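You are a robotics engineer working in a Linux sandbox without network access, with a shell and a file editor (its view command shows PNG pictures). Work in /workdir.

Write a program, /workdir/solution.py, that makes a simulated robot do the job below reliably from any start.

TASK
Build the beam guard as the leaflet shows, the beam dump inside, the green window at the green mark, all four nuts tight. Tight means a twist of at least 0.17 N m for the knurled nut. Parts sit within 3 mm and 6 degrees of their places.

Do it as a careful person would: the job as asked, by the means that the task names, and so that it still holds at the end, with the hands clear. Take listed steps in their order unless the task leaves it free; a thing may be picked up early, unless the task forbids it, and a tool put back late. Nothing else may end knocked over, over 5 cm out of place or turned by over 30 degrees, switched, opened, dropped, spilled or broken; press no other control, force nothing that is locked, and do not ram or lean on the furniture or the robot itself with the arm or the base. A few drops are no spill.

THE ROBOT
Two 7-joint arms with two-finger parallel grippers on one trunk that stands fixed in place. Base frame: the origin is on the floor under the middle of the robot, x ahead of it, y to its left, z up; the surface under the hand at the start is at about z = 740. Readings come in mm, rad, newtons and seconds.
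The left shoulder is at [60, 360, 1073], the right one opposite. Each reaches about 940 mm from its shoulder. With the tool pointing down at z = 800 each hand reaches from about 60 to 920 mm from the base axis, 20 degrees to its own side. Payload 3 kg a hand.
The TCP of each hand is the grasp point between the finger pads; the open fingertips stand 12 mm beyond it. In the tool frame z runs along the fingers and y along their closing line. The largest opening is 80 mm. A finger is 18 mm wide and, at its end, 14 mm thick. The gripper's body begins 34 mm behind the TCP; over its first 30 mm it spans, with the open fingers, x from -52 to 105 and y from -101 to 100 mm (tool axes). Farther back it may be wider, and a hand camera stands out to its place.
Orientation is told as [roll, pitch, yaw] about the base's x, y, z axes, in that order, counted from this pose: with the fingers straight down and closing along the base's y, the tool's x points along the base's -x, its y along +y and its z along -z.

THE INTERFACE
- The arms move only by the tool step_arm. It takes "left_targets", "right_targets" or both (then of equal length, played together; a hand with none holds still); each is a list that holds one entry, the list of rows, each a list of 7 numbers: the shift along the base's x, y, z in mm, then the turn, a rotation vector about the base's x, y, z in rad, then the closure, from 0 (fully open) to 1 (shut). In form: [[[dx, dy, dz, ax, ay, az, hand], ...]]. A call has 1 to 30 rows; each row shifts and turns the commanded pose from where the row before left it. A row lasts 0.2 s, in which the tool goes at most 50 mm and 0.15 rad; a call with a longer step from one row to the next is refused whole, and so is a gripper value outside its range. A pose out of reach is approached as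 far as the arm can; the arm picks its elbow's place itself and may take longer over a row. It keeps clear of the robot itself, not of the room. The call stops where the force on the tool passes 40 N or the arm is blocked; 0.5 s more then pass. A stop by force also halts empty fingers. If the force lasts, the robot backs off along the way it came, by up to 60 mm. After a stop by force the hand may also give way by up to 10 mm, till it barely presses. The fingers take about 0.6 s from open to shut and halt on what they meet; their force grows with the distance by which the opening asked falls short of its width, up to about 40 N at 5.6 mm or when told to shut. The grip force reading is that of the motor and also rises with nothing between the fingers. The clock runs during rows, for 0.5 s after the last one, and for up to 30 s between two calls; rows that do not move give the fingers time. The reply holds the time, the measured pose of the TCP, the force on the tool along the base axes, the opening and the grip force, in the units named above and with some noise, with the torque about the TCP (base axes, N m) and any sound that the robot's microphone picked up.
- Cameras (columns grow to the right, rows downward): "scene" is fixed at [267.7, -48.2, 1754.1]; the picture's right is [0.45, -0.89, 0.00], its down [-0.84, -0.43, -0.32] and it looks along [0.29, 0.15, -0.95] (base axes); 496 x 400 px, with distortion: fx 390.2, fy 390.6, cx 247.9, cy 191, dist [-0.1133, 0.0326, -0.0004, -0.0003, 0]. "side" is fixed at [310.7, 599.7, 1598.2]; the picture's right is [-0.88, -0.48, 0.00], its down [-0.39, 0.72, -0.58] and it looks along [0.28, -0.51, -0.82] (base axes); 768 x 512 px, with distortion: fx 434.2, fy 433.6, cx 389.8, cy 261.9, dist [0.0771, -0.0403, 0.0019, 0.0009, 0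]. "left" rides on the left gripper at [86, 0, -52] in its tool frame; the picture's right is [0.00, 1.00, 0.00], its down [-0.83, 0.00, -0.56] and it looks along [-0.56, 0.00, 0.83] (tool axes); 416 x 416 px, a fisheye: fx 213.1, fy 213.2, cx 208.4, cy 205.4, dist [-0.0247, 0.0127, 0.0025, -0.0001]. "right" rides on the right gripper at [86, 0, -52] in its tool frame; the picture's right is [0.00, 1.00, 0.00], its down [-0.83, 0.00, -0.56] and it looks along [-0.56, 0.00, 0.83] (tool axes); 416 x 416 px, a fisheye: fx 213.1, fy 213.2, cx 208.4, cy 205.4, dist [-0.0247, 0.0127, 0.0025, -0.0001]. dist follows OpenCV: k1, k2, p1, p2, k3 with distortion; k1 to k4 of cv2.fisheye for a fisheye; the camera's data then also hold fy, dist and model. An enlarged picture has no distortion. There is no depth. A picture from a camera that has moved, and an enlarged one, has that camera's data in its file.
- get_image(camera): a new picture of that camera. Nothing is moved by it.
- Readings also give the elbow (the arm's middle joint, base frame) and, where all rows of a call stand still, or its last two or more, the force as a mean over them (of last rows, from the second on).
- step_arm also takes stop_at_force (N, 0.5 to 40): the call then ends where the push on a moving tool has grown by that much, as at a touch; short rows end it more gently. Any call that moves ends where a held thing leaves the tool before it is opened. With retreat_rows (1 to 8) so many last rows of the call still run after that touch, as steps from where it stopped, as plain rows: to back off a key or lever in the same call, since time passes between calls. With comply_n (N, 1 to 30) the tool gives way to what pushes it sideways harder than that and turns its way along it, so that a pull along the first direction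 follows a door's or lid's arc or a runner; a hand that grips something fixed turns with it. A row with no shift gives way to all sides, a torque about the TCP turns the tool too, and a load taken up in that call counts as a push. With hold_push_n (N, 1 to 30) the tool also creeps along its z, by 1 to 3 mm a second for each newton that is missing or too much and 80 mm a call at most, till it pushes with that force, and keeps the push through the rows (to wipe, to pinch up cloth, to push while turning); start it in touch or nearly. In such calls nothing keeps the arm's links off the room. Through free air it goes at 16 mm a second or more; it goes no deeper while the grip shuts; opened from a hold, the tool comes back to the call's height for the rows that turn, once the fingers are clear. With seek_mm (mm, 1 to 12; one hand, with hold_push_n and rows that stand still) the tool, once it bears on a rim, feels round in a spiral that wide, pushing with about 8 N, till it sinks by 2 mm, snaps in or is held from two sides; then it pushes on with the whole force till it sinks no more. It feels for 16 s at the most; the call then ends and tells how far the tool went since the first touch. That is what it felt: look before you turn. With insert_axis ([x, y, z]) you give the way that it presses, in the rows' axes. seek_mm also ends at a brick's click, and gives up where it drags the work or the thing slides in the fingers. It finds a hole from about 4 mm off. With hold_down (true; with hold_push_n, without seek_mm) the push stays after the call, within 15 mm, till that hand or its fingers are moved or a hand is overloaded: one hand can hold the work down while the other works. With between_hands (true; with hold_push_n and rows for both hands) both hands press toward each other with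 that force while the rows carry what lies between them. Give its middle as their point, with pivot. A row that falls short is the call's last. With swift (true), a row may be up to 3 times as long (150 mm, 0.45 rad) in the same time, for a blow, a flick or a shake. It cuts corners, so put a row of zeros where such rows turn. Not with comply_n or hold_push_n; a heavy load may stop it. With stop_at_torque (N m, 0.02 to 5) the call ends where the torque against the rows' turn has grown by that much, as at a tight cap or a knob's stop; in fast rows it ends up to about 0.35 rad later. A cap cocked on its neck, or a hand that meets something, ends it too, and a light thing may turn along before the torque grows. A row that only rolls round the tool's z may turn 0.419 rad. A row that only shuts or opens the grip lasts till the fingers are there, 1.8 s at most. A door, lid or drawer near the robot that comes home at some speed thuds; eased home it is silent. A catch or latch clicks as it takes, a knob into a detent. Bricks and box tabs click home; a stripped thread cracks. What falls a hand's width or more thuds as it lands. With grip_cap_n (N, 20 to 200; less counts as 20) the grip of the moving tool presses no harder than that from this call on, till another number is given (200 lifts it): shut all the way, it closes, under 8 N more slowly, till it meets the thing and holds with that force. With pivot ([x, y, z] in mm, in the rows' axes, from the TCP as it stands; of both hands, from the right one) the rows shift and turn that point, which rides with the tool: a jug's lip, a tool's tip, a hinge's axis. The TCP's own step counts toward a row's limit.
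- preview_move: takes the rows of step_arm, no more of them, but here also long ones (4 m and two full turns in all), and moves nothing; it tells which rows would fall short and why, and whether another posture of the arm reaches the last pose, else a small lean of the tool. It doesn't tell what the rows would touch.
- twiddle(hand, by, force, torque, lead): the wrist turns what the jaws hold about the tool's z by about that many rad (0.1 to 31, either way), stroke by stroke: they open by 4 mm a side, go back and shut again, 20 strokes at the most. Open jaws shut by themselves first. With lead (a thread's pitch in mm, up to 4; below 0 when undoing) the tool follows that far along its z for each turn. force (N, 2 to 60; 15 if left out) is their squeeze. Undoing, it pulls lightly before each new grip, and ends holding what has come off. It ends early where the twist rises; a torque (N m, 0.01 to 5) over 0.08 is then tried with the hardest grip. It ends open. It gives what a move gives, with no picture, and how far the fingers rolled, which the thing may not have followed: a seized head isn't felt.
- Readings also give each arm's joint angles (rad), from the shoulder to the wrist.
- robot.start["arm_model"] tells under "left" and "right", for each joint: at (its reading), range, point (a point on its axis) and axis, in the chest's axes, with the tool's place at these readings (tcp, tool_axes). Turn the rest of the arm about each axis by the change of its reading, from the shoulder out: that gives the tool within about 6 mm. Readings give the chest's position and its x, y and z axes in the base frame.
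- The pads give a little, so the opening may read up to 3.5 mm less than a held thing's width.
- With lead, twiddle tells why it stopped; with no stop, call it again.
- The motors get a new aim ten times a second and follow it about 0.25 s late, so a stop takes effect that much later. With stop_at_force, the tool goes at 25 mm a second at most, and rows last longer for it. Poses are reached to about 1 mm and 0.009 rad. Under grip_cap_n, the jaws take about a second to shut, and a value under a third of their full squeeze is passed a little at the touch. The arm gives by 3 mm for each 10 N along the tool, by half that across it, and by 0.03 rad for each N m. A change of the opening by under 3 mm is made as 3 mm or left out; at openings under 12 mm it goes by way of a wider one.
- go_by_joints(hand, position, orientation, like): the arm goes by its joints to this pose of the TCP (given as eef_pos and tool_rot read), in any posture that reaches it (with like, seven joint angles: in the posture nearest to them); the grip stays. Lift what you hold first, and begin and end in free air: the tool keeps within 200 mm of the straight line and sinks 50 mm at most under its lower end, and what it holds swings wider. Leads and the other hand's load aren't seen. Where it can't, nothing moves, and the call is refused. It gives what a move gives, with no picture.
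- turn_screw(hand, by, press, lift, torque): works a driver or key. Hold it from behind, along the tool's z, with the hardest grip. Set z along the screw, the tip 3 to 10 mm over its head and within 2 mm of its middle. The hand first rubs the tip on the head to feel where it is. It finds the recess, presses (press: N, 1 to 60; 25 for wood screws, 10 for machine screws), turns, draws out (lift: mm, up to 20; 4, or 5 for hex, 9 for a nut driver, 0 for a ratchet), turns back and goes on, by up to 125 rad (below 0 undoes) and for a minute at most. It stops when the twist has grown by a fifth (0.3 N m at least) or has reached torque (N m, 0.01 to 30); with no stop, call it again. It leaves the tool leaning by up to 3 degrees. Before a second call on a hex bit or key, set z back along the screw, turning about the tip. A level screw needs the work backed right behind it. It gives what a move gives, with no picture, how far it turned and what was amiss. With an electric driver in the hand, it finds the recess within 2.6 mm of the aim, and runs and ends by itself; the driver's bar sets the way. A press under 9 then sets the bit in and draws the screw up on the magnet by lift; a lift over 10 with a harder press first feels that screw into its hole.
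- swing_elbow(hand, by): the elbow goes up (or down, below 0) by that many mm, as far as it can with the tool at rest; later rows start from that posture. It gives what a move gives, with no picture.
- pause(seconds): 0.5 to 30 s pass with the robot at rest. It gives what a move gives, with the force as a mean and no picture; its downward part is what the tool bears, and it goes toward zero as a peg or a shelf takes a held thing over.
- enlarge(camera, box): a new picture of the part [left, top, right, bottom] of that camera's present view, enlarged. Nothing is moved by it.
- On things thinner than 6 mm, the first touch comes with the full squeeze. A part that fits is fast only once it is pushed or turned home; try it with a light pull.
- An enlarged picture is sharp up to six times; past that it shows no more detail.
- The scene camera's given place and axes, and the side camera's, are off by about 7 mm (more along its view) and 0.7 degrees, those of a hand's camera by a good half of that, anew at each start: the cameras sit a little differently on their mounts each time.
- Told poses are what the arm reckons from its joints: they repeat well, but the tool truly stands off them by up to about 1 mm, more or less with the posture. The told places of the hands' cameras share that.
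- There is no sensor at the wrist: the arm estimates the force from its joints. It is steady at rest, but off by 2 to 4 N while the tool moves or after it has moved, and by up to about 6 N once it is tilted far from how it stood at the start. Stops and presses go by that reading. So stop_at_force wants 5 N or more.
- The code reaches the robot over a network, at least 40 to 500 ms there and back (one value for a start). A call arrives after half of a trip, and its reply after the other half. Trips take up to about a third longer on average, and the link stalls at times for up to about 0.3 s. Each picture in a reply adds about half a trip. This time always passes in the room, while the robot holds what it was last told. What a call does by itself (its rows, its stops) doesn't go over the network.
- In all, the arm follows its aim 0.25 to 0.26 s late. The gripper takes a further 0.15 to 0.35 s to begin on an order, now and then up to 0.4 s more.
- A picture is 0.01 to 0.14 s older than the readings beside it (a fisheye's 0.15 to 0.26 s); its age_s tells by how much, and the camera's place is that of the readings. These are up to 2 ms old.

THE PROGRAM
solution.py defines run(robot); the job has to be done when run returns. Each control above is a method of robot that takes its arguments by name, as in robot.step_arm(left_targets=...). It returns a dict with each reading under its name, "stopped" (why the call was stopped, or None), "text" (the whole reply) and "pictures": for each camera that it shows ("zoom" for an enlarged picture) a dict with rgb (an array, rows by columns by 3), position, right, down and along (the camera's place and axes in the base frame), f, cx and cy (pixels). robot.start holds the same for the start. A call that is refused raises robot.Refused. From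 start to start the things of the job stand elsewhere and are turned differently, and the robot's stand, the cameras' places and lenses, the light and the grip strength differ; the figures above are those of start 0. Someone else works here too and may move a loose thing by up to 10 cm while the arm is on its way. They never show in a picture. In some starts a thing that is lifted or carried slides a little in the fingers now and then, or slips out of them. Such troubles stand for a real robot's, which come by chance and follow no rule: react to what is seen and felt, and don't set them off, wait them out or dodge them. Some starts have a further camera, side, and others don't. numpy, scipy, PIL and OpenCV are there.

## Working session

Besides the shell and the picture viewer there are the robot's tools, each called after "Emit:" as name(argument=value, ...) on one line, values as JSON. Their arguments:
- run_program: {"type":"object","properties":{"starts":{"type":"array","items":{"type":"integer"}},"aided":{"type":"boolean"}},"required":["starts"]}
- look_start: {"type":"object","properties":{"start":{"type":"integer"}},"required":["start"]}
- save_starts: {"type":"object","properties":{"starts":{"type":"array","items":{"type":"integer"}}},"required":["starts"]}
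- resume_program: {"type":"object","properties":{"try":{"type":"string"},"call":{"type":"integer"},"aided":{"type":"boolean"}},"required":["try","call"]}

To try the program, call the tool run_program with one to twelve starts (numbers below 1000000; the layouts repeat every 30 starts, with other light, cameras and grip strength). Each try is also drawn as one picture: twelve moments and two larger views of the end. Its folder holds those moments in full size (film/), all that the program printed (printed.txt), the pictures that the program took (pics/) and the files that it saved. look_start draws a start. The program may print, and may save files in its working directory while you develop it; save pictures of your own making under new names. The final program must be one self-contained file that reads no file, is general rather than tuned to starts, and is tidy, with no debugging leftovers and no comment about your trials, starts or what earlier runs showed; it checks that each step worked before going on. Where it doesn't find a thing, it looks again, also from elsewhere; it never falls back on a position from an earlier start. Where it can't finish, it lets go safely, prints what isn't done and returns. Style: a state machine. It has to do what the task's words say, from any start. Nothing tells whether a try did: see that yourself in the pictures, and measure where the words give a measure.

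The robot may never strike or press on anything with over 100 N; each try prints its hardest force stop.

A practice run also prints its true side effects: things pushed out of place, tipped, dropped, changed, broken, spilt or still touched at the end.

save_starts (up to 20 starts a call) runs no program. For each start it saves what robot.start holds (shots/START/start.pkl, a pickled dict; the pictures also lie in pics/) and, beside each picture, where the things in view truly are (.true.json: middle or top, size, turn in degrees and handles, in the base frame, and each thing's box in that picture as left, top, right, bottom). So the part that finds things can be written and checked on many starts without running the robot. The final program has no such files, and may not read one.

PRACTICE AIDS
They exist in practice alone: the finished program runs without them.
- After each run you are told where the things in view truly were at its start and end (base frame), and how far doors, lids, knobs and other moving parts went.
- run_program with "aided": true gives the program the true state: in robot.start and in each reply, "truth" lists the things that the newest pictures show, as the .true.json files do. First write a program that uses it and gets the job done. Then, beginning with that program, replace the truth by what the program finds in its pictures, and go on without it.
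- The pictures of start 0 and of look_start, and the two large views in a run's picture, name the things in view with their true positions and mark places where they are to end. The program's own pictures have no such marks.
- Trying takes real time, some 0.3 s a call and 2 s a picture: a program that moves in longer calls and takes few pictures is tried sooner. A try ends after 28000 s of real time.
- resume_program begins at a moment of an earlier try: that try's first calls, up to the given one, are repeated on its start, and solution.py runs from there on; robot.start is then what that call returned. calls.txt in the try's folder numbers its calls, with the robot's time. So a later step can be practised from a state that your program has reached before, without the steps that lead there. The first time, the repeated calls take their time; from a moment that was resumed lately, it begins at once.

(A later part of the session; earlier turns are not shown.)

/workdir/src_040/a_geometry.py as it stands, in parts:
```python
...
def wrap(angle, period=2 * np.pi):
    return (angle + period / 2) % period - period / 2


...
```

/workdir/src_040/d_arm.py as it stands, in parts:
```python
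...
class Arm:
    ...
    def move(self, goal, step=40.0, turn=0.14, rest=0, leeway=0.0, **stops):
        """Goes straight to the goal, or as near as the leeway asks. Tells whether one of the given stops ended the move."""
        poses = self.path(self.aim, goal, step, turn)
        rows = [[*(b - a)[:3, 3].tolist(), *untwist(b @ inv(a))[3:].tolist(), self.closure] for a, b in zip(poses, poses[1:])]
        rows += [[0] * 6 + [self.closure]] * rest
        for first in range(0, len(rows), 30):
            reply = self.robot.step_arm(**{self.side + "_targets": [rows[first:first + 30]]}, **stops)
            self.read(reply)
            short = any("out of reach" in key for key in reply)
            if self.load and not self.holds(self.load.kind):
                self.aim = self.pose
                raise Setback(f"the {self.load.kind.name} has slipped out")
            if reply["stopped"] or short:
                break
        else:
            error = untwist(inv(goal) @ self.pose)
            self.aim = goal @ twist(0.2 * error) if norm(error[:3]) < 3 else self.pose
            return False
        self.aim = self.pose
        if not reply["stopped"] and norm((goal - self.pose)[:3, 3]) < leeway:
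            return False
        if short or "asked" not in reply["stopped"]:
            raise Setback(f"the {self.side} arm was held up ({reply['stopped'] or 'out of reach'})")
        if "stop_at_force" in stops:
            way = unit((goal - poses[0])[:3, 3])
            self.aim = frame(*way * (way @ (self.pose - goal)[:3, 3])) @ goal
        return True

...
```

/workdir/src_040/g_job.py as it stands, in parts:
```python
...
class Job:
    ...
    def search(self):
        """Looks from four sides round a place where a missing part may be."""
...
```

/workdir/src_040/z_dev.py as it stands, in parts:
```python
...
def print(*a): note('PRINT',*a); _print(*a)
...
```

```bash
cd /workdir/dev; cat > t66.py <<'E'
import glob,re,os,numpy as np
rows=[]
for f in sorted(glob.glob('/workdir/runs/02[5-9]*/notes.txt')+glob.glob('/workdir/runs/0[34][90]*/notes.txt')):
    T=[]; 
    for l in open(f):
        if '== TIGHTEN' in l: T.append([])
        m=re.search(r'stroke (\w+) roll (\S+).*grip (\S+)',l)
        if m: T[-1].append((m.group(1)=='True',float(m.group(2)),float(m.group(3))))
    if len(T)<8: continue
    false=sum(a[0] and any(not b[0] for b in t[i:]) for t in T for i,a in enumerate(t)); n=sum(map(len,T))
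    late=sum(len(t)>2 for t in T[-4:])
    rows.append((false,n,len(T),late,round(np.mean([a[2] for t in T for a in t])),f.split('/')[-2]))
rows.sort(reverse=True)
print(len(rows),np.bincount([r[0] for r in rows]))
for r in rows[:14]: print(*r)
print([r for r in rows if r[3]])
E
python3 t66.py; cat > t67.py <<'E'
from st import *
L=LOG('040_start314')
for i,(tag,name,k,e) in enumerate(L):
    if 'stop_at_torque' in k and (560<i<800 or i>940):
        s='left' if 'left_targets' in k else 'right'; r=np.array(k[s+'_targets'][0]); p=L[i-1][3]
        print(i+1,s,len(r),round(r[0,5],3),k['stop_at_torque'],'turned %.2f'%wrap(e[s+'_tool_rot'][2]-p[s+'_tool_rot'][2]),p[s+'_wrist_torque'],e[s+'_wrist_torque'],(e['stopped'] or '')[:110].split(':')[0])
print([e['text'] for t,n,k,e in L if 'stop_at_torque' in k and e['stopped']][3][:900])
E
python3 t67.py
```

```text
80 [14 14 14 10  8  3  3  3  1  0  0  4  1  0  2  0  1  2]
17 78 9 2 22 028_start167
17 68 8 0 37 039_start306
16 67 8 0 20 040_start319
14 72 10 2 24 040_start314
14 66 8 1 36 025_start94
12 65 8 1 24 026_start125
11 67 8 2 23 029_start177
11 64 8 0 34 027_start153
11 63 8 2 25 029_start166
11 62 8 0 26 039_start308
8 58 8 0 37 028_start169
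7 59 8 1 40 040_start313
7 58 8 0 23 026_start136
7 56 8 0 43 029_start192
[(17, 78, 9, 2, 22, '028_start167'), (14, 72, 10, 2, 24, '040_start314'), (14, 66, 8, 1, 36, '025_start94'), (12, 65, 8, 1, 24, '026_start125'), (11, 67, 8, 2, 23, '029_start177'), (11, 63, 8, 2, 25, '029_start166'), (7, 59, 8, 1, 40, '040_start313'), (6, 61, 8, 1, 22, '028_start173'), (5, 59, 8, 1, 23, '025_start97'), (4, 58, 8, 1, 27, '039_start305'), (3, 59, 8, 1, 20, '026_start130'), (3, 55, 8, 2, 29, '027_start151'), (3, 53, 8, 1, 30, '039_start309'), (3, 52, 8, 1, 30, '028_start170'), (2, 54, 8, 1, 36, '028_start172'), (2, 52, 8, 1, 34, '028_start163'), (2, 52, 8, 1, 33, '026_start133'), (2, 52, 8, 1, 26, '025_start105'), (2, 52, 8, 1, 20, '025_start116'), (2, 51, 8, 1, 39, '027_start161'), (1, 55, 8, 1, 25, '027_start150'), (1, 52, 8, 1, 29, '025_start119'), (1, 50, 8, 1, 40, '040_start316'), (1, 50, 8, 1, 29, '027_start155')]
572 right 13 -0.387 0.24 turned 2.94 [0.01, 0.04, -0.22] [-0.06, 0.03, 0.0] stopped in row 10 (right hand)
577 right 21 -0.057 0.242 turned -1.19 [-0.32, 0.19, -0.16] [-0.04, -0.1, -0.24] 
582 right 13 -0.387 0.239 turned -0.94 [0.0, -0.07, -0.3] [0.11, -0.07, -0.08] stopped in row 3 (right hand)
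587 right 21 -0.057 0.24100000000000002 turned -0.19 [0.04, 0.15, -0.39] [-0.04, -0.11, -0.17] stopped in row 4 (right hand)
592 right 21 -0.057 0.23800000000000002 turned -0.38 [-0.21, 0.07, -0.27] [0.16, -0.24, -0.16] stopped in row 8 (right hand)
612 right 13 -0.387 0.239 turned -1.06 [-0.13, 0.04, -0.23] [0.09, 0.04, -0.07] stopped in row 4 (right hand)
617 right 21 -0.057 0.242 turned -1.20 [-0.25, -0.01, -0.02] [0.02, 0.06, -0.15] 
622 right 13 -0.387 0.24100000000000002 turned 1.26 [-0.09, 0.15, -0.21] [0.16, 0.06, -0.22] 
627 right 13 -0.387 0.24100000000000002 turned 1.26 [-0.14, -0.01, -0.05] [-0.12, 0.14, 0.0] 
632 right 13 -0.387 0.24100000000000002 turned 1.25 [0.24, 0.16, -0.22] [-0.09, 0.28, -0.18] 
637 right 13 -0.387 0.242 turned -0.21 [-0.12, -0.04, -0.37] [0.0, -0.13, -0.2] stopped in row 2 (right hand)
642 right 21 -0.057 0.24100000000000002 turned -0.68 [-0.02, 0.14, -0.29] [0.14, 0.14, -0.16] stopped in row 14 (right hand)
647 right 21 -0.057 0.237 turned -1.20 [-0.09, 0.07, -0.02] [-0.27, 0.23, -0.18] 
652 right 13 -0.387 0.24100000000000002 turned 1.25 [0.03, 0.0, -0.15] [-0.2, -0.03, -0.17] 
657 right 13 -0.387 0.24 turned 1.26 [-0.04, 0.11, -0.14] [-0.22, 0.27, -0.33] 
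662 right 13 -0.387 0.24100000000000002 turned 3.14 [-0.04, 0.0, -0.22] [-0.08, 0.22, -0.07] stopped in row 9 (right hand)
667 right 21 -0.057 0.23500000000000001 turned -0.12 [-0.11, -0.03, -0.1] [0.07, -0.02, -0.17] stopped in row 3 (right hand)
672 right 21 -0.057 0.239 turned -0.41 [-0.08, -0.06, -0.19] [-0.11, 0.07, -0.27] stopped in row 9 (right hand)
726 right 13 -0.387 0.239 turned 1.26 [-0.27, -0.22, -0.15] [-0.14, 0.0, -0.18] 
731 right 13 -0.387 0.24100000000000002 turned 1.25 [-0.09, 0.01, -0.11] [-0.09, -0.26, -0.22] 
736 right 13 -0.387 0.24 turned -0.28 [-0.26, 0.22, -0.35] [0.06, -0.06, -0.07] stopped in row 3 (right hand)
741 right 21 -0.057 0.239 turned -0.12 [-0.22, 0.03, -0.24] [-0.22, 0.1, -0.02] stopped in row 3 (right hand)
761 right 13 -0.387 0.23800000000000002 turned 1.26 [0.0, 0.01, -0.09] [0.11, 0.02, -0.16] 
766 right 13 -0.387 0.231 turned 1.96 [-0.17, -0.06, -0.16] [-0.02, -0.21, 0.03] stopped in row 13 (right hand)
771 right 21 -0.057 0.23800000000000002 turned -1.20 [-0.02, 0.04, -0.15] [0.05, 0.23, -0.23] 
776 right 13 -0.387 0.23800000000000002 turned 1.26 [-0.27, -0.02, -0.16] [-0.25, -0.2, -0.1] 
781 right 13 -0.387 0.23800000000000002 turned 1.25 [-0.23, -0.05, -0.14] [0.06, 0.08, -0.25] 
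786 right 13 -0.387 0.237 turned -0.43 [0.0, -0.02, -0.23] [-0.14, 0.21, -0.14] stopped in row 3 (right hand)
791 right 21 -0.057 0.239 turned -0.48 [0.23, 0.22, -0.14] [0.08, 0.18, 0.13] stopped in row 9 (right hand)
945 right 21 -0.057 0.239 turned -0.15 [-0.18, -0.02, -0.23] [-0.21, -0.07, -0.36] stopped in row 4 (right hand)
965 right 21 -0.057 0.237 turned -0.02 [-0.27, -0.09, 0.03] [-0.25, 0.11, -0.11] stopped in row 2 (right hand)
970 right 21 -0.057 0.23800000000000002 turned -1.20 [0.14, 0.28, -0.03] [-0.37, 0.18, -0.22] 
975 right 13 -0.387 0.24100000000000002 turned 1.26 [-0.04, 0.12, 0.04] [-0.02, 0.08, 0.07] 
980 right 13 -0.387 0.24300000000000002 turned -0.07 [-0.03, 0.0, -0.24] [0.01, -0.1, 0.06] stopped in row 2 (right hand)
985 right 21 -0.057 0.244 turned -0.60 [-0.05, -0.12, -0.26] [-0.03, -0.2, -0.05] stopped in row 12 (right hand)
990 right 21 -0.057 0.242 turned -1.19 [-0.24, 0.11, -0.05] [-0.09, -0.1, 0.03] 
995 right 13 -0.387 0.23800000000000002 turned -0.19 [0.14, -0.01, -0.27] [-0.04, -0.05, -0.29] stopped in row 2 (right hand)
1000 right 21 -0.057 0.24300000000000002 turned -0.06 [0.03, 0.11, -0.35] [-0.1, -0.17, -0.29] stopped in row 3 (right hand)
1020 right 21 -0.057 0.24 turned -0.15 [-0.04, 0.04, -0.22] [0.01, 0.03, -0.13] stopped in row 4 (right hand)
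1025 right 21 -0.057 0.237 turned -0.32 [-0.19, 0.09, -0.06] [0.17, -0.02, -0.06] stopped in row 7 (right hand)
1045 right 21 -0.057 0.23800000000000002 turned -0.02 [-0.36, -0.12, -0.22] [-0.05, -0.1, -0.38] stopped in row 2 (right hand)
1050 right 21 -0.057 0.244 turned -0.18 [0.09, -0.16, -0.3] [-0.17, -0.14, -0.46] stopped in row 4 (right hand)
time_s: 943.7
left_eef_pos: [575.8, 2.0, 879.6]
left_tool_rot: [0.002, 0.0, 0.635]
left_ft_force: [-0.3, 0.9, -2.7]
left_wrist_torque: [0.04, 0.11, 0.14]
left_finger_gap: 23.8
left_grasp_force: 23.4
left_joint angles: [0.604, 0.485, 0.003, 1.915, -0.002, 0.744, 1.243]
left_elbow: [241.0, 235.0, 1313.9]
right_eef_pos: [399.1, -589.9, 1099.6]
right_tool_rot: [-0.002, -0.002, -0.004]
right_ft_force: [0.6, 1.7, -1.7]
right_wrist_torque: [0.05, 0.18, -0.16]
right_finger_gap: 17.6
right_grasp_force: 0.0
right_joint angles: [-0.162, -0.483, -0.389, 2.449, -0.195, 1.15, -0.428]
right_elbow: [-23.0, -377.9, 1388.0]
left joints allow a turn about the tool's z of: [5.411, -1.396]
chest position: [-0.0, -0.1, 1072.8]
chest axes: [[1.0, 0.0, 0.0], [0.0, 1.0, 0.0], [0.0, 0.0, 1.0]]
stopped in row 10 (left hand): the torque grew by the amount asked; the commanded pose is now the measured one
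```

```bash
cd /workdir/dev; grep -l twiddle ../runs/*/calls.txt | head; cat > t68.py <<'E'
import glob,re,os,numpy as np
# total hand rotation per nut in its first round, for runs without false stops
out=[]
for f in sorted(glob.glob('/workdir/runs/02[5-9]*/notes.txt')+glob.glob('/workdir/runs/0[34][90]*/notes.txt')):
    T=[]; Z=[]
    for l in open(f):
        if '== TIGHTEN' in l: T.append([]); Z.append([])
        m=re.search(r'stroke (\w+) roll (\S+)',l)
        if m: T[-1].append((m.group(1)=='True',float(m.group(2))))
        m=re.search(r'seat +nut \S+ \[(.*?)\]',l)
        if m and Z: Z[-1].append(float(m.group(1).split()[2]))
    if len(T)!=8: continue
    r=[]
    for t,z in zip(T[:4],Z):
        full=[b for a,b in t if not a]
        if not full or min(full)>-2.4: continue
        first=next(i for i,a in enumerate(t) if a[0])
        clean=all(a[0] for a in t[first:])
        upto=sum(2.52-b for a,b in t[:first+1]); 
        last=max(i for i,a in enumerate(t) if not a[0] or 2.52-a[1]>.6)
        r.append((round(upto,1) if clean else -round(sum(2.52-b for a,b in t[:last+1]),1),round(z[0],1)))
    out+=r; 
a=np.array(out); c=a[a[:,0]>0]; print(len(a),len(c)); print(np.histogram(c[:,0],np.arange(20,56,1.0)))
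print(np.sort(-a[a[:,0]<0,0])); print(np.corrcoef(c.T))
E
python3 t68.py; cat > t69.py <<'E'
from st import *
for run in ('040_start314','040_start319','040_start321','040_start316'):
    L=LOG(run); A=[];B=[]
    for (t0,n0,k0,e0),(t,n,k,e) in zip(L,L[1:]):
        if n=='step_arm' and n0=='step_arm':
            for s in ('left','right'):
                if s+'_targets' not in k and s+'_targets' not in k0:
                    o='left' if s=='right' else 'right'; rows=np.array(k[o+'_targets'][0]); rows0=np.array(k0[o+'_targets'][0])
                    still=lambda r: len(r)>=2 and not r[-2:,:6].any()
                    (A if still(rows) and still(rows0) else B).append(np.r_[np.subtract(e[s+'_wrist_torque'],e0[s+'_wrist_torque']),np.subtract(e[s+'_ft_force'],e0[s+'_ft_force'])])
    print(run,len(A),(np.std(A,0)/1.41).round(3),len(B),(np.std(B,0)/1.41).round(3))
E
python3 t69.py
```

```text
../runs/010_start0/calls.txt
../runs/011_start0/calls.txt
../runs/012_start0/calls.txt
../runs/013_start0/calls.txt
308 190
(array([  0,   0,   0,   0,   0,   0,   0,   0,   0,   0,   0,   0,   0,
         0,   1,   0,   0,   3, 128,  49,   7,   1,   0,   0,   0,   0,
         0,   1,   0,   0,   0,   0,   0,   0,   0]), array([20., 21., 22., 23., 24., 25., 26., 27., 28., 29., 30., 31., 32.,
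       33., 34., 35., 36., 37., 38., 39., 40., 41., 42., 43., 44., 45.,
       46., 47., 48., 49., 50., 51., 52., 53., 54., 55.]))
[26.  34.1 37.5 37.6 37.7 38.  38.  38.  38.  38.1 38.2 38.2 38.2 38.2
 38.3 38.3 38.3 38.4 38.4 38.4 38.4 38.4 38.4 38.4 38.4 38.5 38.5 38.5
 38.5 38.5 38.5 38.5 38.5 38.5 38.5 38.5 38.5 38.5 38.5 38.5 38.5 38.6
 38.6 38.6 38.6 38.6 38.6 38.6 38.6 38.6 38.6 38.6 38.7 38.7 38.7 38.8
 38.8 38.8 38.8 38.8 38.8 38.8 38.8 38.8 38.9 38.9 38.9 38.9 38.9 38.9
 38.9 38.9 38.9 38.9 39.  39.  39.  39.  39.  39.  39.  39.1 39.1 39.1
 39.1 39.2 39.2 39.2 39.2 39.2 39.3 39.3 39.3 39.3 39.4 39.4 39.4 39.4
 39.4 39.5 39.5 39.5 39.5 39.6 39.8 39.8 39.8 39.8 40.  40.  40.6 41.3
 41.4 41.5 41.5 42.  42.5 43.2]
[[ 1.         -0.12739803]
 [-0.12739803  1.        ]]
040_start314 55 [0.01 0.01 0.01 0.1  0.1  0.1 ] 619 [0.03 0.03 0.02 0.19 0.2  0.21]
040_start319 45 [0.02 0.02 0.01 0.16 0.16 0.11] 603 [0.04 0.04 0.02 0.37 0.39 0.34]
040_start321 71 [0.01 0.01 0.02 0.09 0.09 0.14] 506 [0.05 0.04 0.03 0.29 0.31 0.27]
040_start316 57 [0.02 0.01 0.01 0.1  0.09 0.08] 522 [0.04 0.04 0.04 0.19 0.17 0.17]
```

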